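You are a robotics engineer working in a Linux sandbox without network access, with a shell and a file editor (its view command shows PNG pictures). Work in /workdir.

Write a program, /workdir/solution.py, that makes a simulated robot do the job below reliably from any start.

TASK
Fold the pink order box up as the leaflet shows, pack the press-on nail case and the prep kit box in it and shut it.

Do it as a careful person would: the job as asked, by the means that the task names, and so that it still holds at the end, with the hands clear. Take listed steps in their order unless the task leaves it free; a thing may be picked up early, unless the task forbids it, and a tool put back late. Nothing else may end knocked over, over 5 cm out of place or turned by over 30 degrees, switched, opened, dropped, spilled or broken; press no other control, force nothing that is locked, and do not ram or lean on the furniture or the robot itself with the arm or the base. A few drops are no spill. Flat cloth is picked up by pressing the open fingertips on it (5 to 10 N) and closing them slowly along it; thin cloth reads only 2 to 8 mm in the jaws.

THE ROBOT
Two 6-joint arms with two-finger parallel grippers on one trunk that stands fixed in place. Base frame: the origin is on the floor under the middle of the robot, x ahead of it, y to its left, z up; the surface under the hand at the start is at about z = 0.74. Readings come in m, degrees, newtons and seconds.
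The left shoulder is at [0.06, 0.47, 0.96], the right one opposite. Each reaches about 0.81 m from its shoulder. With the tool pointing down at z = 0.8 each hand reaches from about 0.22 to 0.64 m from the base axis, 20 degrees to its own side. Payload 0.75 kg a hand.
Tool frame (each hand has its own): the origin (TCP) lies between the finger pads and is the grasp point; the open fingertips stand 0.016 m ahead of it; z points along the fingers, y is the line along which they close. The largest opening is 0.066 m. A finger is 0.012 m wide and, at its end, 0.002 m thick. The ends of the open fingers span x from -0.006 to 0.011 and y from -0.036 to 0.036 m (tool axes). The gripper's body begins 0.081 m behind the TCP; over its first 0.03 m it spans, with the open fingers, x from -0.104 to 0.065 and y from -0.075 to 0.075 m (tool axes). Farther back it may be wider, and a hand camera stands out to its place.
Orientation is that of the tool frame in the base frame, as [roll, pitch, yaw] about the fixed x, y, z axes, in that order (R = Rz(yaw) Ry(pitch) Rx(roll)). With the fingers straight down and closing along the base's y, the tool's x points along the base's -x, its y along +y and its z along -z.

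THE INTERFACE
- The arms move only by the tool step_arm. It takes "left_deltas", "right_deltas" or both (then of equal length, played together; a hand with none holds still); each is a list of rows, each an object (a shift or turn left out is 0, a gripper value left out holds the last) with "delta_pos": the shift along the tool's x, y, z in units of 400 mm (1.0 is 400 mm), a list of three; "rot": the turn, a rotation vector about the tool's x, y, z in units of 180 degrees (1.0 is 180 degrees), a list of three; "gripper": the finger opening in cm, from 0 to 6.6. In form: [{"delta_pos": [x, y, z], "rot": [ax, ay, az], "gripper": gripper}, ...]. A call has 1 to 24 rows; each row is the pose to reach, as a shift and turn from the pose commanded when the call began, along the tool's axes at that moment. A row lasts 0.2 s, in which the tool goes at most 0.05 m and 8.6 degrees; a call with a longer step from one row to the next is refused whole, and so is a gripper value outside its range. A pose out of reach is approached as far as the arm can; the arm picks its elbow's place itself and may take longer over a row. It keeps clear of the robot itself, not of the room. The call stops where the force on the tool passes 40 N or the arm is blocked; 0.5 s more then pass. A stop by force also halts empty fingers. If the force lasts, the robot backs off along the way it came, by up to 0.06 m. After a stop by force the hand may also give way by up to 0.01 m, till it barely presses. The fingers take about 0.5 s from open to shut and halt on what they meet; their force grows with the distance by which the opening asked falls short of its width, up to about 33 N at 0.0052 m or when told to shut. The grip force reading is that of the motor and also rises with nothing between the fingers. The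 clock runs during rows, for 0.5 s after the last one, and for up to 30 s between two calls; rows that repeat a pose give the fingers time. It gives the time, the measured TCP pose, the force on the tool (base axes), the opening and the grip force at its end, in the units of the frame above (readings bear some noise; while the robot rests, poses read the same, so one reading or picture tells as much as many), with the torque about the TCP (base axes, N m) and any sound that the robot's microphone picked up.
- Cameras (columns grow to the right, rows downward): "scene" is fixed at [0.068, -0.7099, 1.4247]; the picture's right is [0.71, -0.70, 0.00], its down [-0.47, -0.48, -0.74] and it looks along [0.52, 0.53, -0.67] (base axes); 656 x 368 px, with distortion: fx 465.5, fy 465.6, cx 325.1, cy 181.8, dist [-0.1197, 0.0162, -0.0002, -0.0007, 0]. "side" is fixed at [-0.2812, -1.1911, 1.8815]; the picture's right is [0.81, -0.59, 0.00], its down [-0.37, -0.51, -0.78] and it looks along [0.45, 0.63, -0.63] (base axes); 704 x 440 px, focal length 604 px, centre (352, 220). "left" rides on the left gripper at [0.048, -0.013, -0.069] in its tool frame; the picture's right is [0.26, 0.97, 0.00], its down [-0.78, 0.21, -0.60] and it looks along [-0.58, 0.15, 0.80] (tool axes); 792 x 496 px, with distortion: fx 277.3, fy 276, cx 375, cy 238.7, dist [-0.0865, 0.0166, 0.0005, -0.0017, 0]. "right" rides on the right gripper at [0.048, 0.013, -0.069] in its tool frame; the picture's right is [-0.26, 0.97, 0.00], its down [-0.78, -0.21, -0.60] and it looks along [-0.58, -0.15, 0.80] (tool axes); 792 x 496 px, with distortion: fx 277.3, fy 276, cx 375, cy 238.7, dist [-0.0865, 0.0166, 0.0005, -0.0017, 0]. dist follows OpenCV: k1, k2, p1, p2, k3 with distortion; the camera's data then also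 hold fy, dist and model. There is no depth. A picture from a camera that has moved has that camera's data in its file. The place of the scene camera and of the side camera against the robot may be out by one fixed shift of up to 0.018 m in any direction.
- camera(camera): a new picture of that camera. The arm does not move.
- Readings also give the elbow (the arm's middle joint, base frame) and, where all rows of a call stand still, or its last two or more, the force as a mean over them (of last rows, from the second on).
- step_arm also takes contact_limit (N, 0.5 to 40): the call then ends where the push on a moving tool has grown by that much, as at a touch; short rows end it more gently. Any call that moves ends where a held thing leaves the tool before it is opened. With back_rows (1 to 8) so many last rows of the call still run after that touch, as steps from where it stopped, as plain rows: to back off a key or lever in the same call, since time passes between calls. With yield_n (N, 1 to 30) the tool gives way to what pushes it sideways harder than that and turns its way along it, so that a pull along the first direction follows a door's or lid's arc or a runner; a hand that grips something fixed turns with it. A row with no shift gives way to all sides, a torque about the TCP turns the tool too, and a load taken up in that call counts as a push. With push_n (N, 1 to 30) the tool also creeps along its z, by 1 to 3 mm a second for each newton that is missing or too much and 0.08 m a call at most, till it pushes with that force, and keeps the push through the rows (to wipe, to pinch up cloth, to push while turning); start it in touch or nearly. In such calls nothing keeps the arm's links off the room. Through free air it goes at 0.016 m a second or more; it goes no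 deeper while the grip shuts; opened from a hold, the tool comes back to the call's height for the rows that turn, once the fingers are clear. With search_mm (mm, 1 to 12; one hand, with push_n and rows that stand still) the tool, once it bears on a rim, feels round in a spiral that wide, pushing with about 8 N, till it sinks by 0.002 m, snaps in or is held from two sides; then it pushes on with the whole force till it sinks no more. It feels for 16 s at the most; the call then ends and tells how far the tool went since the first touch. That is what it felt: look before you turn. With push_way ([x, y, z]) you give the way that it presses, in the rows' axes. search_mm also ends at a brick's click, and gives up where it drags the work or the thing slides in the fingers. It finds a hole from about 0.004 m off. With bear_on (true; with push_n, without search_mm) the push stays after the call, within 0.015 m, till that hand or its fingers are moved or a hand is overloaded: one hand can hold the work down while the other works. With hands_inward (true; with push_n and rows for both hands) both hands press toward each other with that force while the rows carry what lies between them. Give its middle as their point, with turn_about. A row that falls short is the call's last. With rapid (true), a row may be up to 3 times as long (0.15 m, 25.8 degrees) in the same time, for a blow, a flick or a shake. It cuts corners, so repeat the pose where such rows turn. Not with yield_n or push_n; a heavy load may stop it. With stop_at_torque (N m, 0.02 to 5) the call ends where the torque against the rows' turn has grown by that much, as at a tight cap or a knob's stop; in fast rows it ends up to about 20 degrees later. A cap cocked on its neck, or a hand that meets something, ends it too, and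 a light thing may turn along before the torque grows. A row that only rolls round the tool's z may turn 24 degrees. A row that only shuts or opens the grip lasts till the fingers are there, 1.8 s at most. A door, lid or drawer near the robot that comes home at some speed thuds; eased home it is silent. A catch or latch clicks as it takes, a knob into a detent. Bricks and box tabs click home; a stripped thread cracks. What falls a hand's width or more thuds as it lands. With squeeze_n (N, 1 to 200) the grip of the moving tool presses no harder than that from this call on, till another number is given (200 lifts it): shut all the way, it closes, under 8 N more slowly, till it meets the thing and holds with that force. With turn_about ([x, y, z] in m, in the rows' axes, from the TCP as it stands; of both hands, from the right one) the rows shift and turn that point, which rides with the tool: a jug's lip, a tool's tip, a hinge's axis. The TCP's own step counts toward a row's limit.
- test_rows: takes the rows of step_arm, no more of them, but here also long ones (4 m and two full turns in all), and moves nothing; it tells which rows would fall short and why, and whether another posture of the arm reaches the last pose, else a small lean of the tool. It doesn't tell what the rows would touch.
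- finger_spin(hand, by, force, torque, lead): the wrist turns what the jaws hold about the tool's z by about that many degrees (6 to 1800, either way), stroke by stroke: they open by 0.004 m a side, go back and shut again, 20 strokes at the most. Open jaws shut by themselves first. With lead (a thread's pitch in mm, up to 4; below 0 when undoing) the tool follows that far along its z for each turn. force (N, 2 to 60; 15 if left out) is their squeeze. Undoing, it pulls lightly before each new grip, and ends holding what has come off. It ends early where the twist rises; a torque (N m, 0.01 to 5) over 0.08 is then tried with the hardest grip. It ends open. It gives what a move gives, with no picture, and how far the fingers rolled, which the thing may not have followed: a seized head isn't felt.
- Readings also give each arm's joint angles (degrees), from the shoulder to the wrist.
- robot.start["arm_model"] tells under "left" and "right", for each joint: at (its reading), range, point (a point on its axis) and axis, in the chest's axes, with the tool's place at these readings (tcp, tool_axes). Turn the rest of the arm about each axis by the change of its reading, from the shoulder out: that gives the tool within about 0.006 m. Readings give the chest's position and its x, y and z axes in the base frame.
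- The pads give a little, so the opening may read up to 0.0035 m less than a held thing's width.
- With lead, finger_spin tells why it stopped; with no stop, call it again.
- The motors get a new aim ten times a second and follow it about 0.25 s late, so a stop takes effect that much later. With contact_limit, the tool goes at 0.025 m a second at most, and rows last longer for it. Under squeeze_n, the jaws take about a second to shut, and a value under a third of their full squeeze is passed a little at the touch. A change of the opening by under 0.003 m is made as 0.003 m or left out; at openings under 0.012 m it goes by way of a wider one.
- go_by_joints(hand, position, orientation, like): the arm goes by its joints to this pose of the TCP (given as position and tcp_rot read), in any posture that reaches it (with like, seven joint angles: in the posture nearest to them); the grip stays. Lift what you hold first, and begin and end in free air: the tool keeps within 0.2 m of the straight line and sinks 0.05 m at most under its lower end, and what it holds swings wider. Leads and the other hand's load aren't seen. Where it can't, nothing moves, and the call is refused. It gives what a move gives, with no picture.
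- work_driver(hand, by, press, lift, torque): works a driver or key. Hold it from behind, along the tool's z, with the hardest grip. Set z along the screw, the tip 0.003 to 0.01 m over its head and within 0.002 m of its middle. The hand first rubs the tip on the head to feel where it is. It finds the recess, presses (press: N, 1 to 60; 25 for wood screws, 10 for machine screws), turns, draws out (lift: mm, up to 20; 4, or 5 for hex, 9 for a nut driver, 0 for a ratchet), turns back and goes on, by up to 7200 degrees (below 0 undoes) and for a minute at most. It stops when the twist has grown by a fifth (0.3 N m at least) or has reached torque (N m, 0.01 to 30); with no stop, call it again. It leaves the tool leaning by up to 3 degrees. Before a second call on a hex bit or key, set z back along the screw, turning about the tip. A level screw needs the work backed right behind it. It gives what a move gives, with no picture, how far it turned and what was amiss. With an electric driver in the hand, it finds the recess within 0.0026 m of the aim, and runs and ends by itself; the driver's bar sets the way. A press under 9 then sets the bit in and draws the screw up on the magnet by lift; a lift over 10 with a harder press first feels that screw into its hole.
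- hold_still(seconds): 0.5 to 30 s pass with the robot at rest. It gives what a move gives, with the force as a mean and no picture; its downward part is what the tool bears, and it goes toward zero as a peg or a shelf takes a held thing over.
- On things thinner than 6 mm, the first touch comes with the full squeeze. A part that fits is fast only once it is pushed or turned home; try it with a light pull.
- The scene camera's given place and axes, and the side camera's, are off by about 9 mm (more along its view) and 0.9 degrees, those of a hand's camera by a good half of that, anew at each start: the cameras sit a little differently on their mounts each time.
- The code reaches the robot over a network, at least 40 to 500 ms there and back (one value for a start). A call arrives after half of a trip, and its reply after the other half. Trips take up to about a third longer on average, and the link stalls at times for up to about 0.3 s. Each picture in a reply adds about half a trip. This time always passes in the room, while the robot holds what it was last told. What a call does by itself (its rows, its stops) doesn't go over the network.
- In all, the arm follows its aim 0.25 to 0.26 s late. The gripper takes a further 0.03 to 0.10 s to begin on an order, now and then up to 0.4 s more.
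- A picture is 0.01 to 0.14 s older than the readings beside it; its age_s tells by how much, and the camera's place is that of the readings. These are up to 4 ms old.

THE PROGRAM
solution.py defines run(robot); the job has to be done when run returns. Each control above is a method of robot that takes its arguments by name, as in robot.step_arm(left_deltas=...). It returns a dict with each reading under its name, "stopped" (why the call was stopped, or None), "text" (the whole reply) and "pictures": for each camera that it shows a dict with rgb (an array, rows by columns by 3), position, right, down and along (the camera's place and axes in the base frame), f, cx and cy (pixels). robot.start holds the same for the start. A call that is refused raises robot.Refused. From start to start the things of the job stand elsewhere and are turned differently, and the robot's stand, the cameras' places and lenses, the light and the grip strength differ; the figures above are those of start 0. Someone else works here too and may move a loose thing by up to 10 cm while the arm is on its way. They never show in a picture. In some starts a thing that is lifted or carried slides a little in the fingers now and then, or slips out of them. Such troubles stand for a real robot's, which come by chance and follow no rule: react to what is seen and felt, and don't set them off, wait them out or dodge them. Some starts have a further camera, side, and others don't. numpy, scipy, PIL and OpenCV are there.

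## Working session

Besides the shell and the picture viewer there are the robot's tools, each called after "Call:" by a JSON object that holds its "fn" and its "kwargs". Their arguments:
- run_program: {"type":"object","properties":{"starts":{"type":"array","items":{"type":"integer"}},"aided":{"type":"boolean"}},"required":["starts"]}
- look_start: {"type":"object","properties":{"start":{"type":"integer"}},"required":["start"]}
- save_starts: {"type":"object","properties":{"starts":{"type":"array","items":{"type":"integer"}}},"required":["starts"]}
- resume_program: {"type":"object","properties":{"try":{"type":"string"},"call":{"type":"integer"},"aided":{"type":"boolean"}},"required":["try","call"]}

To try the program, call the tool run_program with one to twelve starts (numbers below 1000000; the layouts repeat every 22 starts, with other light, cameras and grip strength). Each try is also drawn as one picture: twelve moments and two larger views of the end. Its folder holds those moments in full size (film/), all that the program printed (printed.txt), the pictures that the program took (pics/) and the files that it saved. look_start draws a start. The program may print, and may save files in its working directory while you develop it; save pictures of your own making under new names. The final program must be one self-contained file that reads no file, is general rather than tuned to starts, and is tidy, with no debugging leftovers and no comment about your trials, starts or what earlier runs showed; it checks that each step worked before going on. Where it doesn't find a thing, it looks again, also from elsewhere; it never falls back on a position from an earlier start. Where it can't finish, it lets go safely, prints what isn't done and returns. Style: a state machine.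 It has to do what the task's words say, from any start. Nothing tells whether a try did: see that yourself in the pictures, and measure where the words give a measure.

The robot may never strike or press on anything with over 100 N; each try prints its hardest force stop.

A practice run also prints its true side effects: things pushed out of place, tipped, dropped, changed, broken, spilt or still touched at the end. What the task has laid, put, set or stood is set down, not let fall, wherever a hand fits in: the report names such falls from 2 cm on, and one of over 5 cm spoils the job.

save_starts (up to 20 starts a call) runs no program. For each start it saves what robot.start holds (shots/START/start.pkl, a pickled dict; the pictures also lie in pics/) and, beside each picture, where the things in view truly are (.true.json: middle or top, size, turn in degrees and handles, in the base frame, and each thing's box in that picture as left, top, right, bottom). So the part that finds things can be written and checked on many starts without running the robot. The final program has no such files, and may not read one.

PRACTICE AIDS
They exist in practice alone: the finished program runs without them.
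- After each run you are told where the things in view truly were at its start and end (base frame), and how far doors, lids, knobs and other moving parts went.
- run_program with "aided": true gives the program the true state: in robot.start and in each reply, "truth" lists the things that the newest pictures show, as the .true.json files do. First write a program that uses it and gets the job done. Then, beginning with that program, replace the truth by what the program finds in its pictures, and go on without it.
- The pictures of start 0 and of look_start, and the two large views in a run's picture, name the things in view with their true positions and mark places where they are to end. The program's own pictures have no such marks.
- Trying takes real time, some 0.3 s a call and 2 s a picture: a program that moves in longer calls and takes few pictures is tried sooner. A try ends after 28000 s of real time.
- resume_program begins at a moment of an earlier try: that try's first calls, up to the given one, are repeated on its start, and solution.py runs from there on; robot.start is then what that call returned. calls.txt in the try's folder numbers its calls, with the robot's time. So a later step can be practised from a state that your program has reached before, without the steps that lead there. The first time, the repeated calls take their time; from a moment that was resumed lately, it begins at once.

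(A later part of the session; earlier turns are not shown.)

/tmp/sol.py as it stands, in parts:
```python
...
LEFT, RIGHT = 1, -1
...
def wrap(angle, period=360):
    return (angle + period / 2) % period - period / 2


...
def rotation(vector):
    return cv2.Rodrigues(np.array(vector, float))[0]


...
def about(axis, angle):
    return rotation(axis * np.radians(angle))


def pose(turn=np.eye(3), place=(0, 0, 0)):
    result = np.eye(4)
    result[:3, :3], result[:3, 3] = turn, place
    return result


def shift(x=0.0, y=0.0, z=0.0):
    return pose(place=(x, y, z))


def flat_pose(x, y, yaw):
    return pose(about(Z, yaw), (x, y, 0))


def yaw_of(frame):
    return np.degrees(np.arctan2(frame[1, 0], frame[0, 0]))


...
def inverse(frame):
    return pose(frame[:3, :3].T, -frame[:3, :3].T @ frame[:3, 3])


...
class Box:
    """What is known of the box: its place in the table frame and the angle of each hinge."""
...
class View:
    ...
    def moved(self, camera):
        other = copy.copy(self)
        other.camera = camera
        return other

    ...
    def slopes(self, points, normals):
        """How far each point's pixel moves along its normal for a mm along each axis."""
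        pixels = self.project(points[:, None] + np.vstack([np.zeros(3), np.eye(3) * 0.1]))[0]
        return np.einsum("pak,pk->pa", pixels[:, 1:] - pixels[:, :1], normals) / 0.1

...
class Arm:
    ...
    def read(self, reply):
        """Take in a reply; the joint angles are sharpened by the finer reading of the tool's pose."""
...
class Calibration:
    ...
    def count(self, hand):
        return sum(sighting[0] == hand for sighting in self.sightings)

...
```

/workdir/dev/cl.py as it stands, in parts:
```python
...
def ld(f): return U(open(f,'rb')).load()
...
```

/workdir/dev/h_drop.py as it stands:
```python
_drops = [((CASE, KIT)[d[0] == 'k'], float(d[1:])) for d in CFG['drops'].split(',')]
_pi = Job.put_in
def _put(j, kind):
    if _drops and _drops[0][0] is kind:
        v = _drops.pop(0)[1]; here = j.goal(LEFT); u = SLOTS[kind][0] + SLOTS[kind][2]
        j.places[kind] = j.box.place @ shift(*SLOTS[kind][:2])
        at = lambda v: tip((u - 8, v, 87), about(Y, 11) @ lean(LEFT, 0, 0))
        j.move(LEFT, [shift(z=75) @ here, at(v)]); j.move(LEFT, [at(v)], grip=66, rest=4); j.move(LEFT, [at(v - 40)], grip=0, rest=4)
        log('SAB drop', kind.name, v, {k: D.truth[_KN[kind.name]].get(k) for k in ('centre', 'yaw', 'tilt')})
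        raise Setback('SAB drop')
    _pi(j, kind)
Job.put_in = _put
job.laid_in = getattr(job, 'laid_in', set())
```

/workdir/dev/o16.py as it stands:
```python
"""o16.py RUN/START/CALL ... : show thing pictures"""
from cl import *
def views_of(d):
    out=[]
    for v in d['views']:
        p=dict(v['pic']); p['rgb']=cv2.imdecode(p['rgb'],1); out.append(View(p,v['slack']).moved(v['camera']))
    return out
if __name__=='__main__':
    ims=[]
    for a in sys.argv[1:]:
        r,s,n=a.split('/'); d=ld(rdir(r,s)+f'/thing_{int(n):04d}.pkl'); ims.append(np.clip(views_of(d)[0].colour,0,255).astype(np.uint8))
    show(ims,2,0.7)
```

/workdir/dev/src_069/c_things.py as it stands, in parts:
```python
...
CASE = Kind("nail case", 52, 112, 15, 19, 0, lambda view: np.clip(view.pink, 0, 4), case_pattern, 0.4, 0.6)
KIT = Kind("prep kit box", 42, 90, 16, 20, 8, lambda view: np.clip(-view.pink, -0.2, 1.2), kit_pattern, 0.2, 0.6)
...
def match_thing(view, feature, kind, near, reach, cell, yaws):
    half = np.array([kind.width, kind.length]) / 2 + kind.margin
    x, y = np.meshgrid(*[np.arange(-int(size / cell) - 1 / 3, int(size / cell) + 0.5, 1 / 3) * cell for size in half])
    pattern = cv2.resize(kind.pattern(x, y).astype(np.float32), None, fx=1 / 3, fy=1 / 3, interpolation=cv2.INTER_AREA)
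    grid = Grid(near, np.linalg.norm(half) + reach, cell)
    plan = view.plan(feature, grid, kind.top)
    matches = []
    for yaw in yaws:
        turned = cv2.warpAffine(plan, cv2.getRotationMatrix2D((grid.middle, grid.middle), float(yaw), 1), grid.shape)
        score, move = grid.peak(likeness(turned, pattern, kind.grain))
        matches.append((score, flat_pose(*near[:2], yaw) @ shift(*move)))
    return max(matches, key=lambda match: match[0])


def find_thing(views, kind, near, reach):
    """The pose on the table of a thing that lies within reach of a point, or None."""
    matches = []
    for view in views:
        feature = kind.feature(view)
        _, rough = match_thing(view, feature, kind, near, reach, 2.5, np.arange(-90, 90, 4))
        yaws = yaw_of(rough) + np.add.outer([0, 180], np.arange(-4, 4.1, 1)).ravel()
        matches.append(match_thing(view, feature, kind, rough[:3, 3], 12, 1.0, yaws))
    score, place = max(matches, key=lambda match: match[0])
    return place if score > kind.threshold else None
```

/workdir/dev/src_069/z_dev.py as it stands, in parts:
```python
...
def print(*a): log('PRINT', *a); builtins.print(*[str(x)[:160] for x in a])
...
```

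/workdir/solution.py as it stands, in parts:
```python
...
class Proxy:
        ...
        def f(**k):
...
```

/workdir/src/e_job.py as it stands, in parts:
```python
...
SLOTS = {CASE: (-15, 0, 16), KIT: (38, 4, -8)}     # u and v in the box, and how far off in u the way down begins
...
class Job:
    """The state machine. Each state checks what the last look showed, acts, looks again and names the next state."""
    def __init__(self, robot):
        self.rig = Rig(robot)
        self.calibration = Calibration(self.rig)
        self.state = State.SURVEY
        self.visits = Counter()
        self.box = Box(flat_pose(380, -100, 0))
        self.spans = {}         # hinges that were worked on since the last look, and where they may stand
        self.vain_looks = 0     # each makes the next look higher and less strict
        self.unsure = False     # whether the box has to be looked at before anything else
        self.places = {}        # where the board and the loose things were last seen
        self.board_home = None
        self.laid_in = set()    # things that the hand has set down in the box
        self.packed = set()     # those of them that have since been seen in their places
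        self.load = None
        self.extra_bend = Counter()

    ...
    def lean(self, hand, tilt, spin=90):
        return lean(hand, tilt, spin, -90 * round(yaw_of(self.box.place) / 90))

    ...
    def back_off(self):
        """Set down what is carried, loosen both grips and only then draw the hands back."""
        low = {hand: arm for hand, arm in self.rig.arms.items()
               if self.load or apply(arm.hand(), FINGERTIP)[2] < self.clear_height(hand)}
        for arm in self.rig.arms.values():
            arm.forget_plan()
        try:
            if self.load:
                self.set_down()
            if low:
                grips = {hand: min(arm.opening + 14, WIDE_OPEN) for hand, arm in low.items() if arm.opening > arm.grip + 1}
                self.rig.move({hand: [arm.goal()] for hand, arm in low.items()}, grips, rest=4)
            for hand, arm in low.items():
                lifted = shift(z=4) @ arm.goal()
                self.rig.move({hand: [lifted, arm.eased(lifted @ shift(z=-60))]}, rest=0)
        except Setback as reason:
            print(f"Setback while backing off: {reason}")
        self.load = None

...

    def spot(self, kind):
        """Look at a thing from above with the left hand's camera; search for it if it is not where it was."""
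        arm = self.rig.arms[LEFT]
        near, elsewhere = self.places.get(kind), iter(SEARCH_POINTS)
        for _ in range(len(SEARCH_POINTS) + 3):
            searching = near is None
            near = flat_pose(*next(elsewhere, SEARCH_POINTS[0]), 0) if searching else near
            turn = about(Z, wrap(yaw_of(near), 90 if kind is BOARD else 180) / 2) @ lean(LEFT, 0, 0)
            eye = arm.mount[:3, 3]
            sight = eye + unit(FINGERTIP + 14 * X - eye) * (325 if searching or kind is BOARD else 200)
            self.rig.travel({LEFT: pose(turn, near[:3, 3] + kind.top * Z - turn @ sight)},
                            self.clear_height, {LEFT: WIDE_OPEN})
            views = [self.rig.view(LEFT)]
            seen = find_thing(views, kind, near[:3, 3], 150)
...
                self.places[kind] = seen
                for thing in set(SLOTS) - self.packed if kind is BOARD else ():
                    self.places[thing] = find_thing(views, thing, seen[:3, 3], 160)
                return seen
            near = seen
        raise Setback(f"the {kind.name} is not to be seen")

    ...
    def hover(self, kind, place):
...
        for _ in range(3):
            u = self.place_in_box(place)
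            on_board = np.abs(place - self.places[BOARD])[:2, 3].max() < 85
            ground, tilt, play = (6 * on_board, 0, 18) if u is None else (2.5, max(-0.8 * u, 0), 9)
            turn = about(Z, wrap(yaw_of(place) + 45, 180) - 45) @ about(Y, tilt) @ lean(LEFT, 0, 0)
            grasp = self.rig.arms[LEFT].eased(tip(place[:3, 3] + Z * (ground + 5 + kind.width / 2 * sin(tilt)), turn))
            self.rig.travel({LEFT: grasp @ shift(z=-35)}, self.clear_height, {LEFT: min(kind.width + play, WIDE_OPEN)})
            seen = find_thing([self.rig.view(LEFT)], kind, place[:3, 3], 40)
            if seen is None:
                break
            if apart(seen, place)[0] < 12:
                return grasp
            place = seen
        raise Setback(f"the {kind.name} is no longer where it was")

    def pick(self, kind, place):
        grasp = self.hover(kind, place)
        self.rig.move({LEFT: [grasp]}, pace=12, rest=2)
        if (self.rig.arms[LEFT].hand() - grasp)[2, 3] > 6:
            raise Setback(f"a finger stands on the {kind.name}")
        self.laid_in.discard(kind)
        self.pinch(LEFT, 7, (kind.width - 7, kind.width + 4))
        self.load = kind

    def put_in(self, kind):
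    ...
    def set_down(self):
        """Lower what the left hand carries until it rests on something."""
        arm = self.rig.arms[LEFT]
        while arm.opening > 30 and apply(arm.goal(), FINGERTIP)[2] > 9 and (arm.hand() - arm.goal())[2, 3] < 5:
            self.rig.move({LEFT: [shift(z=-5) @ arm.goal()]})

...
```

```bash
cd /workdir; python3 - <<'E'
def sub(f,a,b):
    s=open(f).read(); assert s.count(a)==1,(f,a,s.count(a)); open(f,'w').write(s.replace(a,b))
e='src/e_job.py'; c='src/c_things.py'
s=open(c).read(); s=s[:s.index('def find_thing')]+'''def find_thing(views, kind, near, reach, slopes=()):
    """The pose of a thing that lies flat within reach of a point or leans on one of the slopes, or None."""
    matches = []
    for view in views:
        feature = kind.feature(view)
        for ground, span in [(shift(*near[:2]), reach)] + [(slope, 40) for slope in slopes]:
            level = view.moved(inverse(ground) @ view.camera)
            _, rough = match_thing(level, feature, kind, np.zeros(2), span, 2.5, np.arange(-90, 90, 4))
            yaws = yaw_of(rough) + np.add.outer([0, 180], np.arange(-4, 4.1, 1)).ravel()
            score, place = match_thing(level, feature, kind, rough[:2, 3], 12, 1.0, yaws)
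            matches.append((score, ground @ place))
    score, place = max(matches, key=lambda match: match[0])
    return place if score > kind.threshold else None
'''
open(c,'w').write(s)
sub(c,"flat_pose(*near[:2], yaw)","flat_pose(*near, yaw)")
sub(e,"seen = find_thing(views, kind, near[:3, 3], 150)","seen = find_thing(views, kind, near[:3, 3], 150, self.slopes(kind))")
sub(e,"kind, place[:3, 3], 40)","kind, place[:3, 3], 40, self.slopes(kind))")
sub(e,'''    def spot(self, kind):
''','''    def slopes(self, kind):
        """How a thing that has slipped on its way into the box may lean on the left side, within or without."""
        if kind is not self.slipped:
            return []
        length = kind.length - 15
        angle = np.degrees(np.arcsin(58 / length))
        return [self.box.place @ pose(about(X, way * angle), (SLOTS[kind][0] / 2, 86.5, 58))
                @ shift(0, way * (kind.length / 2 - length), kind.height - kind.top) for way in (1, -1)]

    def spot(self, kind):
''')
sub(e,"""        self.load = None
        self.extra_bend""","""        self.load = None        # the thing that the left hand carries
        self.slipped = None     # the thing that it has lost
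        self.extra_bend""")
sub(e,"""            if self.load:
                self.set_down()
""","""            if self.load:
                self.slipped = self.load
                self.set_down()
""")
sub(e,"        self.load = kind\n","        self.load, self.slipped = kind, None\n")
sub(e,"""            turn = about(Z, wrap(yaw_of(place) + 45, 180) - 45) @ about(Y, tilt) @ lean(LEFT, 0, 0)
""","""            turn = (rotation(np.cross(Z, place[:3, 2]) / 2) @ about(Z, wrap(yaw_of(place) + 45, 180) - 45)
                    @ about(Y, tilt) @ lean(LEFT, 0, 0))
""")
E
echo "job.slipped = getattr(job, 'slipped', None)" >> dev/h_drop.py
cd dev; cat > ev8.py <<'E'
from o16 import *
import types
from multiprocessing import Pool
cv2.setNumThreads(1)
def one(f):
    d=ld(f); kind={k.name:k for k in (CASE,KIT,BOARD)}[d['kind']]; n=int(f[-8:-4]); dr=f.rsplit('/',1)[0]
    ck=[c for c in sorted(glob.glob(dr+'/look_*.pkl')) if int(c[-8:-4])<=n]
    if kind is BOARD or not ck or not d['fresh']: return None
    L=ld(ck[-1]); j=types.SimpleNamespace(slipped=kind,box=Box(L['gauge']@L['true'][0]))
    p=find_thing(views_of(d),kind,d['near'],d['reach'],Job.slopes(j,kind))
    return f[14:],kind.name[0],None if p is None else (round(np.degrees(np.arccos(p[2,2]))),*np.round((p-d['true'])[:2,3]).astype(int).tolist(),round(p[2,3]),round(wrap(yaw_of(p)-yaw_of(d['true']),180)))
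R=[r for r in Pool(2).map(one,sorted(f for g in sys.argv[1:] for f in glob.glob(f'/workdir/runs/{g}/thing_*.pkl'))) if r]
print('leaning',[r[2] for r in R if r[0][:3] in ('070','071')][:34])
F=[r for r in R if r[0][:3] not in ('070','071')]; print(len(F),'flat; odd:',[r for r in F if r[2] and r[2][0]>1])
E
python3 ev8.py '070*' '071*' '069*'
```

```text
leaning [None, (37, 1, -8, 28, -1), (37, 2, -7, 27, -1), (37, 1, -7, 27, -1), (37, 1, -7, 27, -1), (37, 3, -7, 27, 0), (37, 2, -8, 27, -1), (37, 2, 7, 32, -1), (37, 0, 5, 31, -1), (37, 1, 5, 31, -2), (37, 2, 6, 32, -1), (37, 1, 6, 32, -1), (37, 1, 6, 32, -1), (37, 2, 6, 32, -1), (37, 2, 6, 32, -1), (37, 1, 6, 32, -1), (37, 2, 6, 32, -1), (37, 1, 6, 32, -1), (37, 2, 7, 35, 0), (37, 1, 5, 34, 0), (37, 1, 2, 32, 1), (37, -45, 53, 70, -3), (37, 1, 6, 35, 2), (37, 2, 6, 35, -1), (37, 1, 6, 35, 2), (37, 1, 5, 34, -1), (37, 1, 1, 31, 0), (37, -45, 52, 69, -2), (37, 2, 6, 35, 1), (37, 2, 6, 35, -2), (37, 2, 5, 35, 1), (37, 1, 5, 37, 0), (37, 1, 5, 35, 0), (37, 1, 5, 35, -1)]
94 flat; odd: [('069_start7777/thing_0322.pkl', 'n', (37, -39, -324, -3, -8))]
```

```bash
cd /workdir; ls; wc -l src/*; diff -r dev/src_069 src
```

```text
dev
pics
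runs
shots
solution.py
src
start0
v.png
v2.png
  193 src/a_model.py
  360 src/b_vision.py
   70 src/c_things.py
  355 src/d_arms.py
  835 src/e_job.py
  131 src/z_dev.py
 1944 total
diff -r dev/src_069/c_things.py src/c_things.py
54c54
<         matches.append((score, flat_pose(*near[:2], yaw) @ shift(*move)))
---
>         matches.append((score, flat_pose(*near, yaw) @ shift(*move)))
58,59c58,59
< def find_thing(views, kind, near, reach):
<     """The pose on the table of a thing that lies within reach of a point, or None."""
---
> def find_thing(views, kind, near, reach, slopes=()):
>     """The pose of a thing that lies flat within reach of a point or leans on one of the slopes, or None."""
63,65c63,68
<         _, rough = match_thing(view, feature, kind, near, reach, 2.5, np.arange(-90, 90, 4))
<         yaws = yaw_of(rough) + np.add.outer([0, 180], np.arange(-4, 4.1, 1)).ravel()
<         matches.append(match_thing(view, feature, kind, rough[:3, 3], 12, 1.0, yaws))
---
>         for ground, span in [(shift(*near[:2]), reach)] + [(slope, 40) for slope in slopes]:
>             level = view.moved(inverse(ground) @ view.camera)
>             _, rough = match_thing(level, feature, kind, np.zeros(2), span, 2.5, np.arange(-90, 90, 4))
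>             yaws = yaw_of(rough) + np.add.outer([0, 180], np.arange(-4, 4.1, 1)).ravel()
>             score, place = match_thing(level, feature, kind, rough[:2, 3], 12, 1.0, yaws)
>             matches.append((score, ground @ place))
diff -r dev/src_069/e_job.py src/e_job.py
70,71c70,73
<         self.packed = set()
<         self.load = None
---
>         self.laid_in = set()    # things that the hand has set down in the box
>         self.packed = set()     # those of them that have since been seen in their places
>         self.load = None        # the thing that the left hand carries
>         self.slipped = None     # the thing that it has lost
164a167
>                 self.slipped = self.load
195a199,207
>     def slopes(self, kind):
>         """How a thing that has slipped on its way into the box may lean on the left side, within or without."""
>         if kind is not self.slipped:
>             return []
>         length = kind.length - 15
>         angle = np.degrees(np.arcsin(58 / length))
>         return [self.box.place @ pose(about(X, way * angle), (SLOTS[kind][0] / 2, 86.5, 58))
>                 @ shift(0, way * (kind.length / 2 - length), kind.height - kind.top) for way in (1, -1)]
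> 
209c221
<             seen = find_thing(views, kind, near[:3, 3], 150)
---
>             seen = find_thing(views, kind, near[:3, 3], 150, self.slopes(kind))
652c664
<         if u is not None and -7 - self.visits[self.state] < u - SLOTS[kind][0] < 12:
---
>         if kind in self.laid_in and u is not None and -7 - self.visits[self.state] < u - SLOTS[kind][0] < 12:
660a673,690
>     def hover(self, kind, place):
>         """Bring the open jaws over the thing, following it if it has moved; return the pose that grasps it."""
>         for _ in range(3):
>             u = self.place_in_box(place)
>             on_board = np.abs(place - self.places[BOARD])[:2, 3].max() < 85
>             ground, tilt, play = (6 * on_board, 0, 18) if u is None else (2.5, max(-0.8 * u, 0), 9)
>             turn = (rotation(np.cross(Z, place[:3, 2]) / 2) @ about(Z, wrap(yaw_of(place) + 45, 180) - 45)
>                     @ about(Y, tilt) @ lean(LEFT, 0, 0))
>             grasp = self.rig.arms[LEFT].eased(tip(place[:3, 3] + Z * (ground + 5 + kind.width / 2 * sin(tilt)), turn))
>             self.rig.travel({LEFT: grasp @ shift(z=-35)}, self.clear_height, {LEFT: min(kind.width + play, WIDE_OPEN)})
>             seen = find_thing([self.rig.view(LEFT)], kind, place[:3, 3], 40, self.slopes(kind))
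>             if seen is None:
>                 break
>             if apart(seen, place)[0] < 12:
>                 return grasp
>             place = seen
>         raise Setback(f"the {kind.name} is no longer where it was")
> 
662,670c692
<         u = self.place_in_box(place)
<         on_board = np.abs(place - self.places[BOARD])[:2, 3].max() < 85
<         ground, tilt, play = (6 * on_board, 0, 18) if u is None else (2.5, max(-0.8 * u, 0), 9)
<         turn = about(Z, wrap(yaw_of(place) + 45, 180) - 45) @ about(Y, tilt) @ lean(LEFT, 0, 0)
<         grasp = self.rig.arms[LEFT].eased(tip(place[:3, 3] + Z * (ground + 5 + kind.width / 2 * sin(tilt)), turn))
<         self.rig.travel({LEFT: grasp @ shift(z=-35)}, self.clear_height, {LEFT: min(kind.width + play, WIDE_OPEN)})
<         seen = find_thing([self.rig.view(LEFT)], kind, place[:3, 3], 40)
<         if seen is None or apart(seen, place)[0] > 12:
<             raise Setback(f"the {kind.name} is no longer where it was")
---
>         grasp = self.hover(kind, place)
674,675c696,698
<         self.pinch(LEFT, 7, (kind.width - 5, kind.width + 4))
<         self.load = kind
---
>         self.laid_in.discard(kind)
>         self.pinch(LEFT, 7, (kind.width - 7, kind.width + 4))
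>         self.load, self.slipped = kind, None
688a712
>         self.laid_in.add(kind)
```

```bash
cd /workdir; cat src/c_things.py; cat dev/ev8.py; cat dev/h_drop.py
```

```text
# ---------------------------------------------------------------- seeing the loose things

Kind = namedtuple("Kind", "name width length height top margin feature pattern grain threshold")


def case_pattern(x, y):
    """Ten crimson nails, shorter toward the ends of their row, on a lilac strip."""
    along = (x + 7) / (10.8 - 0.06 * np.abs(y))
    half_width = 4.2 * np.sqrt(np.clip(np.minimum(1 - np.maximum(along, 0) ** 1.6, 6 * (along + 1)), 0, 1))
    nails = (np.abs(wrap(y - 5.1, 10.2)) < half_width) & (np.abs(y) < 51)
    return nails + 0.25 * ((np.abs(x + 7) < 16.5) & (np.abs(y) < 52))


def kit_pattern(x, y):
    return 1.0 * ((np.abs(x) < 21) & (np.abs(y) < 45))


def board_pattern(x, y):
    """A bright rim inside a dark one."""
    outside = np.maximum(np.abs(x) - 80, np.abs(y) - 85)
    return -np.sign(outside) * np.clip(1.3 - np.abs(outside) / 6, 0, 1)


def local_contrast(view):
    brightness = np.log(np.maximum(view.light, 35))
    return np.clip(brightness - cv2.GaussianBlur(brightness, (0, 0), 5), -0.03, 0.03)


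CASE = Kind("nail case", 52, 112, 15, 19, 0, lambda view: np.clip(view.pink, 0, 4), case_pattern, 0.4, 0.6)
KIT = Kind("prep kit box", 42, 90, 16, 20, 8, lambda view: np.clip(-view.pink, -0.2, 1.2), kit_pattern, 0.2, 0.6)
BOARD = Kind("board", 160, 170, 6, 6, 14, local_contrast, board_pattern, 0.06, 0.12)


def likeness(image, pattern, grain):
    """Correlation of the pattern with each window of the image; contrast below the grain counts for little."""
    pattern = (pattern - pattern.mean()) / pattern.std() / pattern.size
    window = np.full_like(pattern, 1 / pattern.size)
    mean, square = (cv2.matchTemplate(layer, window, cv2.TM_CCORR) for layer in (image, image * image))
    return cv2.matchTemplate(image, pattern, cv2.TM_CCORR) / np.sqrt(np.maximum(square - mean ** 2, 0) + grain ** 2)


def match_thing(view, feature, kind, near, reach, cell, yaws):
    half = np.array([kind.width, kind.length]) / 2 + kind.margin
    x, y = np.meshgrid(*[np.arange(-int(size / cell) - 1 / 3, int(size / cell) + 0.5, 1 / 3) * cell for size in half])
    pattern = cv2.resize(kind.pattern(x, y).astype(np.float32), None, fx=1 / 3, fy=1 / 3, interpolation=cv2.INTER_AREA)
    grid = Grid(near, np.linalg.norm(half) + reach, cell)
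    plan = view.plan(feature, grid, kind.top)
    matches = []
    for yaw in yaws:
        turned = cv2.warpAffine(plan, cv2.getRotationMatrix2D((grid.middle, grid.middle), float(yaw), 1), grid.shape)
        score, move = grid.peak(likeness(turned, pattern, kind.grain))
        matches.append((score, flat_pose(*near, yaw) @ shift(*move)))
    return max(matches, key=lambda match: match[0])


def find_thing(views, kind, near, reach, slopes=()):
    """The pose of a thing that lies flat within reach of a point or leans on one of the slopes, or None."""
    matches = []
    for view in views:
        feature = kind.feature(view)
        for ground, span in [(shift(*near[:2]), reach)] + [(slope, 40) for slope in slopes]:
            level = view.moved(inverse(ground) @ view.camera)
            _, rough = match_thing(level, feature, kind, np.zeros(2), span, 2.5, np.arange(-90, 90, 4))
            yaws = yaw_of(rough) + np.add.outer([0, 180], np.arange(-4, 4.1, 1)).ravel()
            score, place = match_thing(level, feature, kind, rough[:2, 3], 12, 1.0, yaws)
            matches.append((score, ground @ place))
    score, place = max(matches, key=lambda match: match[0])
    return place if score > kind.threshold else None
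from o16 import *
import types
from multiprocessing import Pool
cv2.setNumThreads(1)
def one(f):
    d=ld(f); kind={k.name:k for k in (CASE,KIT,BOARD)}[d['kind']]; n=int(f[-8:-4]); dr=f.rsplit('/',1)[0]
    ck=[c for c in sorted(glob.glob(dr+'/look_*.pkl')) if int(c[-8:-4])<=n]
    if kind is BOARD or not ck or not d['fresh']: return None
    L=ld(ck[-1]); j=types.SimpleNamespace(slipped=kind,box=Box(L['gauge']@L['true'][0]))
    p=find_thing(views_of(d),kind,d['near'],d['reach'],Job.slopes(j,kind))
    return f[14:],kind.name[0],None if p is None else (round(np.degrees(np.arccos(p[2,2]))),*np.round((p-d['true'])[:2,3]).astype(int).tolist(),round(p[2,3]),round(wrap(yaw_of(p)-yaw_of(d['true']),180)))
R=[r for r in Pool(2).map(one,sorted(f for g in sys.argv[1:] for f in glob.glob(f'/workdir/runs/{g}/thing_*.pkl'))) if r]
print('leaning',[r[2] for r in R if r[0][:3] in ('070','071')][:34])
F=[r for r in R if r[0][:3] not in ('070','071')]; print(len(F),'flat; odd:',[r for r in F if r[2] and r[2][0]>1])
_drops = [((CASE, KIT)[d[0] == 'k'], float(d[1:])) for d in CFG['drops'].split(',')]
_pi = Job.put_in
def _put(j, kind):
    if _drops and _drops[0][0] is kind:
        v = _drops.pop(0)[1]; here = j.goal(LEFT); u = SLOTS[kind][0] + SLOTS[kind][2]
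        j.places[kind] = j.box.place @ shift(*SLOTS[kind][:2])
        at = lambda v: tip((u - 8, v, 87), about(Y, 11) @ lean(LEFT, 0, 0))
        j.move(LEFT, [shift(z=75) @ here, at(v)]); j.move(LEFT, [at(v)], grip=66, rest=4); j.move(LEFT, [at(v - 40)], grip=0, rest=4)
        log('SAB drop', kind.name, v, {k: D.truth[_KN[kind.name]].get(k) for k in ('centre', 'yaw', 'tilt')})
        raise Setback('SAB drop')
    _pi(j, kind)
Job.put_in = _put
job.laid_in = getattr(job, 'laid_in', set())
job.slipped = getattr(job, 'slipped', None)
```

```bash
cd /workdir; sed -n 1,420p src/e_job.py
```

```text
# ---------------------------------------------------------------- the job

class State(Enum):
    SURVEY = "find the blank"
    CLEAR_TABLE = "slide the board aside"
    FETCH_BLANK = "slide the blank between the arms"
    SIDES = "fold the sides up"
    EARS = "fold the ears in"
    FRONT_WALL = "fold the front wall up"
    INNER_WALL = "fold the inner wall down and lock it"
    PRESS_WALL = "press the front wall home"
    BACK_WALL = "fold the back wall up and crease the flap"
    WINGS = "fold the lid's wings in"
    PACK = "pack the nail case and the prep kit box"
    SHUT = "shut the lid"
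    PRESS_LID = "press the lid home"
    TIDY = "slide the board back"
    DONE = "done"


# Where the box is worked on: the lid points ahead when both hands work at its sides, and to
# the right when one works at its front and one at its back.
AHEAD, ACROSS, SHUTTING = flat_pose(318, 0, 0), flat_pose(347, -20, -90), flat_pose(303, -112, -90)
TURNING = flat_pose(352, -10, -35)
WORK_AREA = 240         # how far to the left the table has to be clear
SEARCH_POINTS = [(370, 150), (340, 300), (440, 20), (290, 20), (470, 230), (270, 170)]
SLOTS = {CASE: (-15, 0, 16), KIT: (38, 4, -8)}     # u and v in the box, and how far off in u the way down begins
OVERBEND = {"side": 152, "ear": 150, "wing": 158}       # how far a crease is bent so that it springs back to upright
MOST_VISITS = 20


def front_angles(wall, over):
    return {"front wall": wall, "wall top": over / 2, "inner wall": over / 2}


def front_bend(box):
    return box.angles["wall top"] + box.angles["inner wall"]


def is_locked(box):
    """Only with its inner wall down does the front wall stay upright."""
    return box.angles["front wall"] > 82


def gape(box):
    """The angle by which the lid stands open."""
    return 180 - box.angles["back wall"] - box.angles["lid"]


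def back_angles(wall, lid=0, flap=0):
    return {"back wall": wall, "lid": lid, "flap": flap}


class Job:
    """The state machine. Each state checks what the last look showed, acts, looks again and names the next state."""

    def __init__(self, robot):
        self.rig = Rig(robot)
        self.calibration = Calibration(self.rig)
        self.state = State.SURVEY
        self.visits = Counter()
        self.box = Box(flat_pose(380, -100, 0))
        self.spans = {}         # hinges that were worked on since the last look, and where they may stand
        self.vain_looks = 0     # each makes the next look higher and less strict
        self.unsure = False     # whether the box has to be looked at before anything else
        self.places = {}        # where the board and the loose things were last seen
        self.board_home = None
        self.laid_in = set()    # things that the hand has set down in the box
        self.packed = set()     # those of them that have since been seen in their places
        self.load = None        # the thing that the left hand carries
        self.slipped = None     # the thing that it has lost
        self.extra_bend = Counter()

    def run(self):
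        try:
            while self.state is not State.DONE:
                self.step()
            print("The box is folded, packed and shut.")
        except GiveUp as reason:
            self.back_off()
            states = list(State)
            print(f"Stopped: {reason}. Not done:", "; ".join(s.value for s in states[states.index(self.state):-1]))

    def step(self):
        self.visits[self.state] += 1
        if self.visits[self.state] > MOST_VISITS:
            raise GiveUp("too many tries")
        try:
            if self.unsure:
                self.look()
            self.state = getattr(self, self.state.name.lower())()
        except Setback as reason:
            print(f"Setback while trying to {self.state.value}: {reason}")
            self.back_off()
            if self.state in (State.SURVEY, State.CLEAR_TABLE, State.FETCH_BLANK):
                self.state = State.SURVEY
            else:
                self.unsure = True

    # ------------------------------------------------------------ moving, in the box frame

    def lean(self, hand, tilt, spin=90):
        return lean(hand, tilt, spin, -90 * round(yaw_of(self.box.place) / 90))

    def on_table(self, waypoint):
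        tool, force = waypoint if isinstance(waypoint, tuple) else (waypoint, NO_FORCE)
        return self.box.place @ tool, self.box.place[:3, :3] @ force

    def move(self, hand, path, grip=None, other=None, **style):
        """Move a hand along a path and, if one is given, the other hand along its own."""
        paths = {hand: path, -hand: other} if other else {hand: path}
        self.rig.move({key: list(map(self.on_table, own)) for key, own in paths.items()},
                      {hand: grip}, **style)

    def clear_height(self, hand):
        """How high the fingertips have to be to pass over the box, but for what lies far on the other hand's side."""
        _, y, z = np.vstack(polygons_of(self.box)).T
        return max(z[hand * (y - self.box.place[1, 3]) > -75].max() + 40, 75)

    def reach(self, hand, goal, grip):
        self.rig.travel({hand: self.box.place @ goal}, self.clear_height, {hand: grip})

    def goal(self, hand):
        return inverse(self.box.place) @ self.rig.arms[hand].goal()

    def fingertip(self, hand, finger=0.0):
        return apply(inverse(self.box.place) @ self.rig.arms[hand].hand(), FINGERTIP + finger * Y)

    def pinch(self, hand, squeeze, widths):
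        arm = self.rig.arms[hand]
        self.move(hand, [self.goal(hand)], grip=0, rest=6, squeeze=squeeze)
        if arm.opening > widths[1]:     # the jaws may be late
            self.rig.wait(2)
        if not widths[0] <= arm.opening <= widths[1]:
            raise Setback(f"the {arm.name} hand holds {arm.opening:.1f} mm")

    def let_go(self, hand, opening, distance=60):
        here = self.goal(hand)
        self.move(hand, [here], grip=opening, rest=3)
        self.move(hand, [here @ shift(z=-distance)], rest=0)

    def hold_down(self, hand, u, v, z=0, tilt=20, spin=150, force=13):
        """Press the shut fingers on the card so that it stays while the other hand works."""
        touch = tip((u, v, z + 3.5 + 4.8 * sin(tilt)), self.lean(hand, tilt, spin))
        self.rig.press({hand: self.box.place @ touch}, force, self.clear_height)

    def retire(self, *hands, place=None):
        """Take the hands to where they are out of the way and their cameras see the box."""
        place = self.box.place if place is None else place
        x, y, _ = place[:3, 3] + (130 if self.state is State.WINGS else 35) * place[0, 0] * X
        goals = {hand: tip((x, y + 150 * hand, max(170 + 35 * self.vain_looks, self.clear_height(hand) + 10)),
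                           lean(hand, 45, 165)) for hand in hands}
        goals = {hand: goal for hand, goal in goals.items() if apart(goal, self.rig.arms[hand].goal())[0] > 25}
        if goals:
            self.rig.travel(goals, self.clear_height, dict.fromkeys(goals, WIDE_OPEN))

    def back_off(self):
        """Set down what is carried, loosen both grips and only then draw the hands back."""
        low = {hand: arm for hand, arm in self.rig.arms.items()
               if self.load or apply(arm.hand(), FINGERTIP)[2] < self.clear_height(hand)}
        for arm in self.rig.arms.values():
            arm.forget_plan()
        try:
            if self.load:
                self.slipped = self.load
                self.set_down()
            if low:
                grips = {hand: min(arm.opening + 14, WIDE_OPEN) for hand, arm in low.items() if arm.opening > arm.grip + 1}
                self.rig.move({hand: [arm.goal()] for hand, arm in low.items()}, grips, rest=4)
            for hand, arm in low.items():
                lifted = shift(z=4) @ arm.goal()
                self.rig.move({hand: [lifted, arm.eased(lifted @ shift(z=-60))]}, rest=0)
        except Setback as reason:
            print(f"Setback while backing off: {reason}")
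        self.load = None

    # ------------------------------------------------------------ looking

    def expect(self, angles, low=None, high=None):
        """Note where hinges that are about to be worked should come to rest."""
        for name, angle in angles.items():
            before = self.box.angles[name]
            self.spans[name] = (min(before, angle) - 10 if low is None else low,
                                max(before, angle) + 15 if high is None else high)
        self.box = self.box.changed(angles)

    def look(self):
        self.retire(LEFT, RIGHT)
        seen = recognise_box([self.rig.view(hand) for hand in NAME], self.box, self.spans, 0.88 ** self.vain_looks)
        self.vain_looks = self.vain_looks % 3 + 1 if seen is None else 0
        if seen is None:
            raise Setback("the box cannot be made out")
        if is_locked(seen):
            seen = seen.changed({**front_angles(90, 180), "left front ear": 90, "right front ear": 90})
        self.box, self.spans, self.unsure = seen, {}, False

    def slopes(self, kind):
        """How a thing that has slipped on its way into the box may lean on the left side, within or without."""
        if kind is not self.slipped:
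            return []
        length = kind.length - 15
        angle = np.degrees(np.arcsin(58 / length))
        return [self.box.place @ pose(about(X, way * angle), (SLOTS[kind][0] / 2, 86.5, 58))
                @ shift(0, way * (kind.length / 2 - length), kind.height - kind.top) for way in (1, -1)]

    def spot(self, kind):
        """Look at a thing from above with the left hand's camera; search for it if it is not where it was."""
        arm = self.rig.arms[LEFT]
        near, elsewhere = self.places.get(kind), iter(SEARCH_POINTS)
        for _ in range(len(SEARCH_POINTS) + 3):
            searching = near is None
            near = flat_pose(*next(elsewhere, SEARCH_POINTS[0]), 0) if searching else near
            turn = about(Z, wrap(yaw_of(near), 90 if kind is BOARD else 180) / 2) @ lean(LEFT, 0, 0)
            eye = arm.mount[:3, 3]
            sight = eye + unit(FINGERTIP + 14 * X - eye) * (325 if searching or kind is BOARD else 200)
            self.rig.travel({LEFT: pose(turn, near[:3, 3] + kind.top * Z - turn @ sight)},
                            self.clear_height, {LEFT: WIDE_OPEN})
            views = [self.rig.view(LEFT)]
            seen = find_thing(views, kind, near[:3, 3], 150, self.slopes(kind))
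            if seen is not None and not searching and apart(seen, near)[0] < max(20, kind.width / 4):
                self.places[kind] = seen
                for thing in set(SLOTS) - self.packed if kind is BOARD else ():
                    self.places[thing] = find_thing(views, thing, seen[:3, 3], 160)
                return seen
            near = seen
        raise Setback(f"the {kind.name} is not to be seen")

    def sight_blank(self, viewpoints):
        """Look at the flat blank with both hands from these (u, v, z, tilt, spin), mirrored for the right hand."""
        before = len(self.calibration.sightings)
        for u, v, z, tilt, spin in viewpoints:
            goals = {hand: self.box.place @ tip((u, v * hand, z), lean(hand, tilt, spin)) for hand in NAME}
            self.rig.travel(goals, self.clear_height, dict.fromkeys(NAME, WIDE_OPEN))
            for hand in NAME:
                self.box = self.calibration.sight(hand, self.box)
        if len(self.calibration.sightings) == before:
            raise Setback("the blank is not where it should be")

    # ------------------------------------------------------------ making room

    def survey(self):
        if self.visits[self.state] == 1:
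            pictures = self.rig.robot.start["pictures"]
        else:
            pictures = {name: self.rig.robot.camera(camera=name)["pictures"][name]
                        for name in ("scene", "left", "right")}
        views = [View(picture) for picture in pictures.values()]
        self.box = locate_box(views, self.box, 260, 30)
        for kind in SLOTS:
            self.places[kind] = find_thing(views, kind, np.array(SEARCH_POINTS[0]), 220)
        self.sight_blank([(-30, 190, 170, 45, 165), (-40, 190, 150, 35, 90)])
        if min(map(self.calibration.count, NAME)) < 2:
            raise Setback("the blank is not seen by both hands")
        seen = [place[:2, 3] for place in self.places.values() if place is not None]
        self.places[BOARD] = flat_pose(*np.mean(seen, 0), 0) if seen else None
        return State.CLEAR_TABLE

    def slide(self, touches, motion, force):
        """Press shut fingers on a flat thing and take it through this motion in the table frame."""
        def dragging(start, end):
            push = force * (unit((end - start)[:3, 3]) / 3 - Z)
            return [(start, push), (end, push), pressing(end, force)]

        arms = self.rig.arms
        touches = {hand: arms[hand].eased(tool) for hand, tool in touches.items()}
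        touches = self.rig.press(touches, force, self.clear_height, doubt=13)
        self.rig.move({hand: dragging(tool, arms[hand].eased(motion @ tool)) for hand, tool in touches.items()}, pace=12)

    def board_turn(self):
        return wrap(yaw_of(self.places[BOARD]) - yaw_of(self.board_home), 90)

    def slide_board(self, y):
        """Tow the board by a free spot ahead of its middle, so that it trails into the heading that it had at first."""
        board = self.places[BOARD]
        goal = flat_pose(self.board_home[0, 3], y, yaw_of(board) - self.board_turn())
        spots = np.array([(x, y, 7) for x in range(-68, 69, 4) for y in range(-68, 69, 4)], float)
        room = 82 - np.abs(spots[:, :2]).max(1)
        for kind in set(SLOTS) - self.packed:
            if self.places[kind] is not None:
                beyond = (np.abs(apply(inverse(self.places[kind]) @ board, spots)[:, :2])
                          - np.array([kind.width, kind.length]) / 2)
                room = np.minimum(room, np.linalg.norm(np.maximum(beyond, 0), axis=1) - 8)
        ahead = 45 * unit(-apply(inverse(goal), board[:3, 3]))
        spot = spots[np.argmax(np.minimum(room, 14) - np.linalg.norm(spots - ahead, axis=1) / 8)]
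        self.slide({LEFT: tip(apply(board, spot), lean(LEFT, 0, 0))}, goal @ inverse(board), 13)
        self.places[BOARD] = goal

    def clear_table(self):
        board = self.spot(BOARD)
        if self.board_home is None:
            self.box = self.calibration.sight(LEFT, self.box)
            board = self.board_home = self.spot(BOARD)
        if board[1, 3] - BOARD.length / 2 < WORK_AREA - 15:
            self.slide_board(WORK_AREA + 105)
            return State.CLEAR_TABLE
        for kind, beside in zip(SLOTS, (125, 195)):
            place = self.spot(kind) if self.places[kind] is None else self.places[kind]
            if place[1, 3] - kind.length / 2 < WORK_AREA:
                self.pick(kind, self.spot(kind))
                self.put_aside(kind, board[:3, 3] + beside * X + 30 * Y)
                return State.CLEAR_TABLE
        return State.FETCH_BLANK

    def fetch_blank(self):
        """The right hand drags the blank near; it takes both hands to turn it straight."""
        place = self.box.place
        x, y, yaw = *(place - AHEAD)[:2, 3], yaw_of(place)
        if abs(x) > 8 or abs(y) > 20 or abs(yaw) > 4:
            if np.hypot(x, y) > 100:
                touches = {RIGHT: tip(apply(place, (33, 0, 5)), lean(RIGHT, 15, 150))}
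            else:
                touches = {hand: place @ tip((20, 72 * hand, 5), lean(hand, 18, 150)) for hand in NAME}
            self.slide(touches, between(place, AHEAD, 1.1) @ inverse(place), 9)      # the fingers creep by a tenth
            self.box = self.box.changed(place=AHEAD)
            self.calibration.lay += 1
            self.sight_blank([(35, 150, 170, 45, 165)])
            return State.FETCH_BLANK
        self.sight_blank([(20, 95, 150, 10, 90), (-20, 80, 55, 40, 90), (0, 125, 55, 30, 10), (60, 140, 32, 40, 90)])
        return State.SIDES

    # ------------------------------------------------------------ folding

    def lift_side(self, hand, push):
        """Push a fingertip against a flat side's cut edge and lift it by friction, till the crease keeps it up."""
        def at(point):
            return tip(point, self.lean(hand, 10), 15 * hand)

        def lifted(angle, push):
            point = bearing + card_point({name: angle}, name, 0, 144 * hand) - card_point({}, name, 0, 144 * hand)
            return at(point), push * (inward * cos(angle) - Z * sin(angle))

        name, edge, inward = NAME[hand] + " side", 144 * hand * Y, -hand * Y
        self.reach(hand, at(edge - 12 * inward + 16 * Z), grip=30)
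        self.move(hand, [at(edge - 9 * inward + 8 * Z), at(edge - 8 * inward - 2 * Z)], pace=4)
        floor = max(self.fingertip(hand, 15 * hand)[2], 1)
        touch = at(edge + 1.5 * inward + (floor - 1.5) * Z)
        self.move(hand, [touch, (touch, push * inward)], pace=4)
        depth = (self.fingertip(hand, 15 * hand) - edge) @ inward
        if depth > 3 + push / 2:
            raise Setback("the fingertip missed the card's edge")
        bearing = edge + depth * inward + floor * Z
        self.move(hand, [lifted(angle, push) for angle in np.linspace(0, 32, 9)], pace=3)
        slipped = (self.fingertip(hand) - apply(self.goal(hand), FINGERTIP)) @ inward > 4.5
        self.move(hand, [lifted(32, 0), shift(*-18 * inward) @ lifted(32, 0)[0]], pace=6, rest=0)
        if slipped:
            raise Setback("the card's edge slipped off the fingertip")
        return floor

    def arc(self, hand, hinge, radius, angle, opening, tilt=45):
        """The trailing fingertip on a circle about a hinge that runs along u at the table's level."""
        point = (hinge[0], hand * (hinge[1] + radius * cos(angle)), 1.8 + radius * sin(angle))
        return tip(point, self.lean(hand, tilt), hand * opening / 2)

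    def bend_over(self, hand, hinge, radius, opening, end, dwell):
        """Push a raised panel far past upright, so that it stands upright once it has sprung back."""
        def at(angle, radius=radius):
            return self.arc(hand, hinge, radius, angle, opening, np.interp(angle, (60, 150), (36, 45)))

        self.move(hand, [at(end - (end - 65) * left ** 2) for left in np.linspace(1, 0, 20)])
        self.rig.wait(dwell)
        self.move(hand, [at(angle) for angle in np.linspace(end, 62, 7)] + [at(52, 95)], rest=0)

    def overbend(self, name):
        return min(OVERBEND[name.split()[-1]] + self.extra_bend[name], 164)

    def learn_overbend(self, name, wanted):
        """A crease that has come to rest a little short is bent farther the next time."""
        if 0 < wanted - self.box.angles[name] < 25:
            self.extra_bend[name] += 0.8 * (wanted - self.box.angles[name])

    def sides(self):
        hand = next((hand for hand in (RIGHT, LEFT) if self.box.angles[NAME[hand] + " side"] < 87.5), None)
        if hand is None:
            return State.EARS
        name, hinge = NAME[hand] + " side", (0, 85.5)
        angle = self.box.angles[name]
        push = 15 + min(self.visits[self.state] // 2, 3)
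        self.retire(hand)
        self.hold_down(-hand, 0, -14 * hand, tilt=18, force=push + 2)
        self.expect({name: 90}, low=-2)
        self.expect({NAME[hand] + ear: -22 for ear in (" front ear", " back ear")})
        if angle > 45:
            self.reach(hand, self.arc(hand, hinge, 46.5, angle - 25, 30, 36), grip=30)
        else:
            floor = 1.8
            if angle < 9:
                floor = self.lift_side(hand, push)
            else:
                self.reach(hand, self.arc(hand, hinge, 75, 15, 30, 28), grip=30)
            under = [(70, 12, 28), (66, 1, 32), (58, 1, 32), (51, 2, 32)] + [(47, a, 32) for a in (12, 25, 37, 50)]
            self.move(hand, [shift(z=floor - 1.8) @ self.arc(hand, hinge, radius, a, 30, tilt)
                             for radius, a, tilt in under], pace=6, rest=0)
        self.bend_over(hand, hinge, 46.5, 30, self.overbend(name), 20)
        self.look()
        self.learn_overbend(name, 90)
        return State.SIDES

    def carry(self, hand, places):
        """Slide the pinched box through these places."""
        grip = self.goal(hand)
        path = [between(first, last, part) @ shift(z=3) @ grip
                for first, last in zip([self.box.place] + places, places) for part in np.linspace(0, 1, 13)[1:]]
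        try:
            self.rig.move({hand: path + [places[-1] @ grip]}, carrying=True)
        finally:
            carried = self.rig.arms[hand].goal() @ inverse(grip)
            self.box = self.box.changed(place=flat_pose(*carried[:2, 3], yaw_of(carried)))

    def grip_side(self):
        upward = panel_frames(self.box.angles)["right side"][:3, :3] @ -Y
        self.retire(LEFT)
        self.reach(RIGHT, tip(self.box.point("right side", 0, -120.5), tool_axes(-upward, -X)), grip=25)
        self.pinch(RIGHT, 15, (0.8, 6))
        return self.goal(RIGHT)

    def turn_by_side(self):
        """Turn the box so that its front lies at the left hand; the way keeps its ears off the robot's stand."""
        if apart(self.box.place, ACROSS)[0] > 45 or apart(self.box.place, ACROSS)[1] > 12:
```

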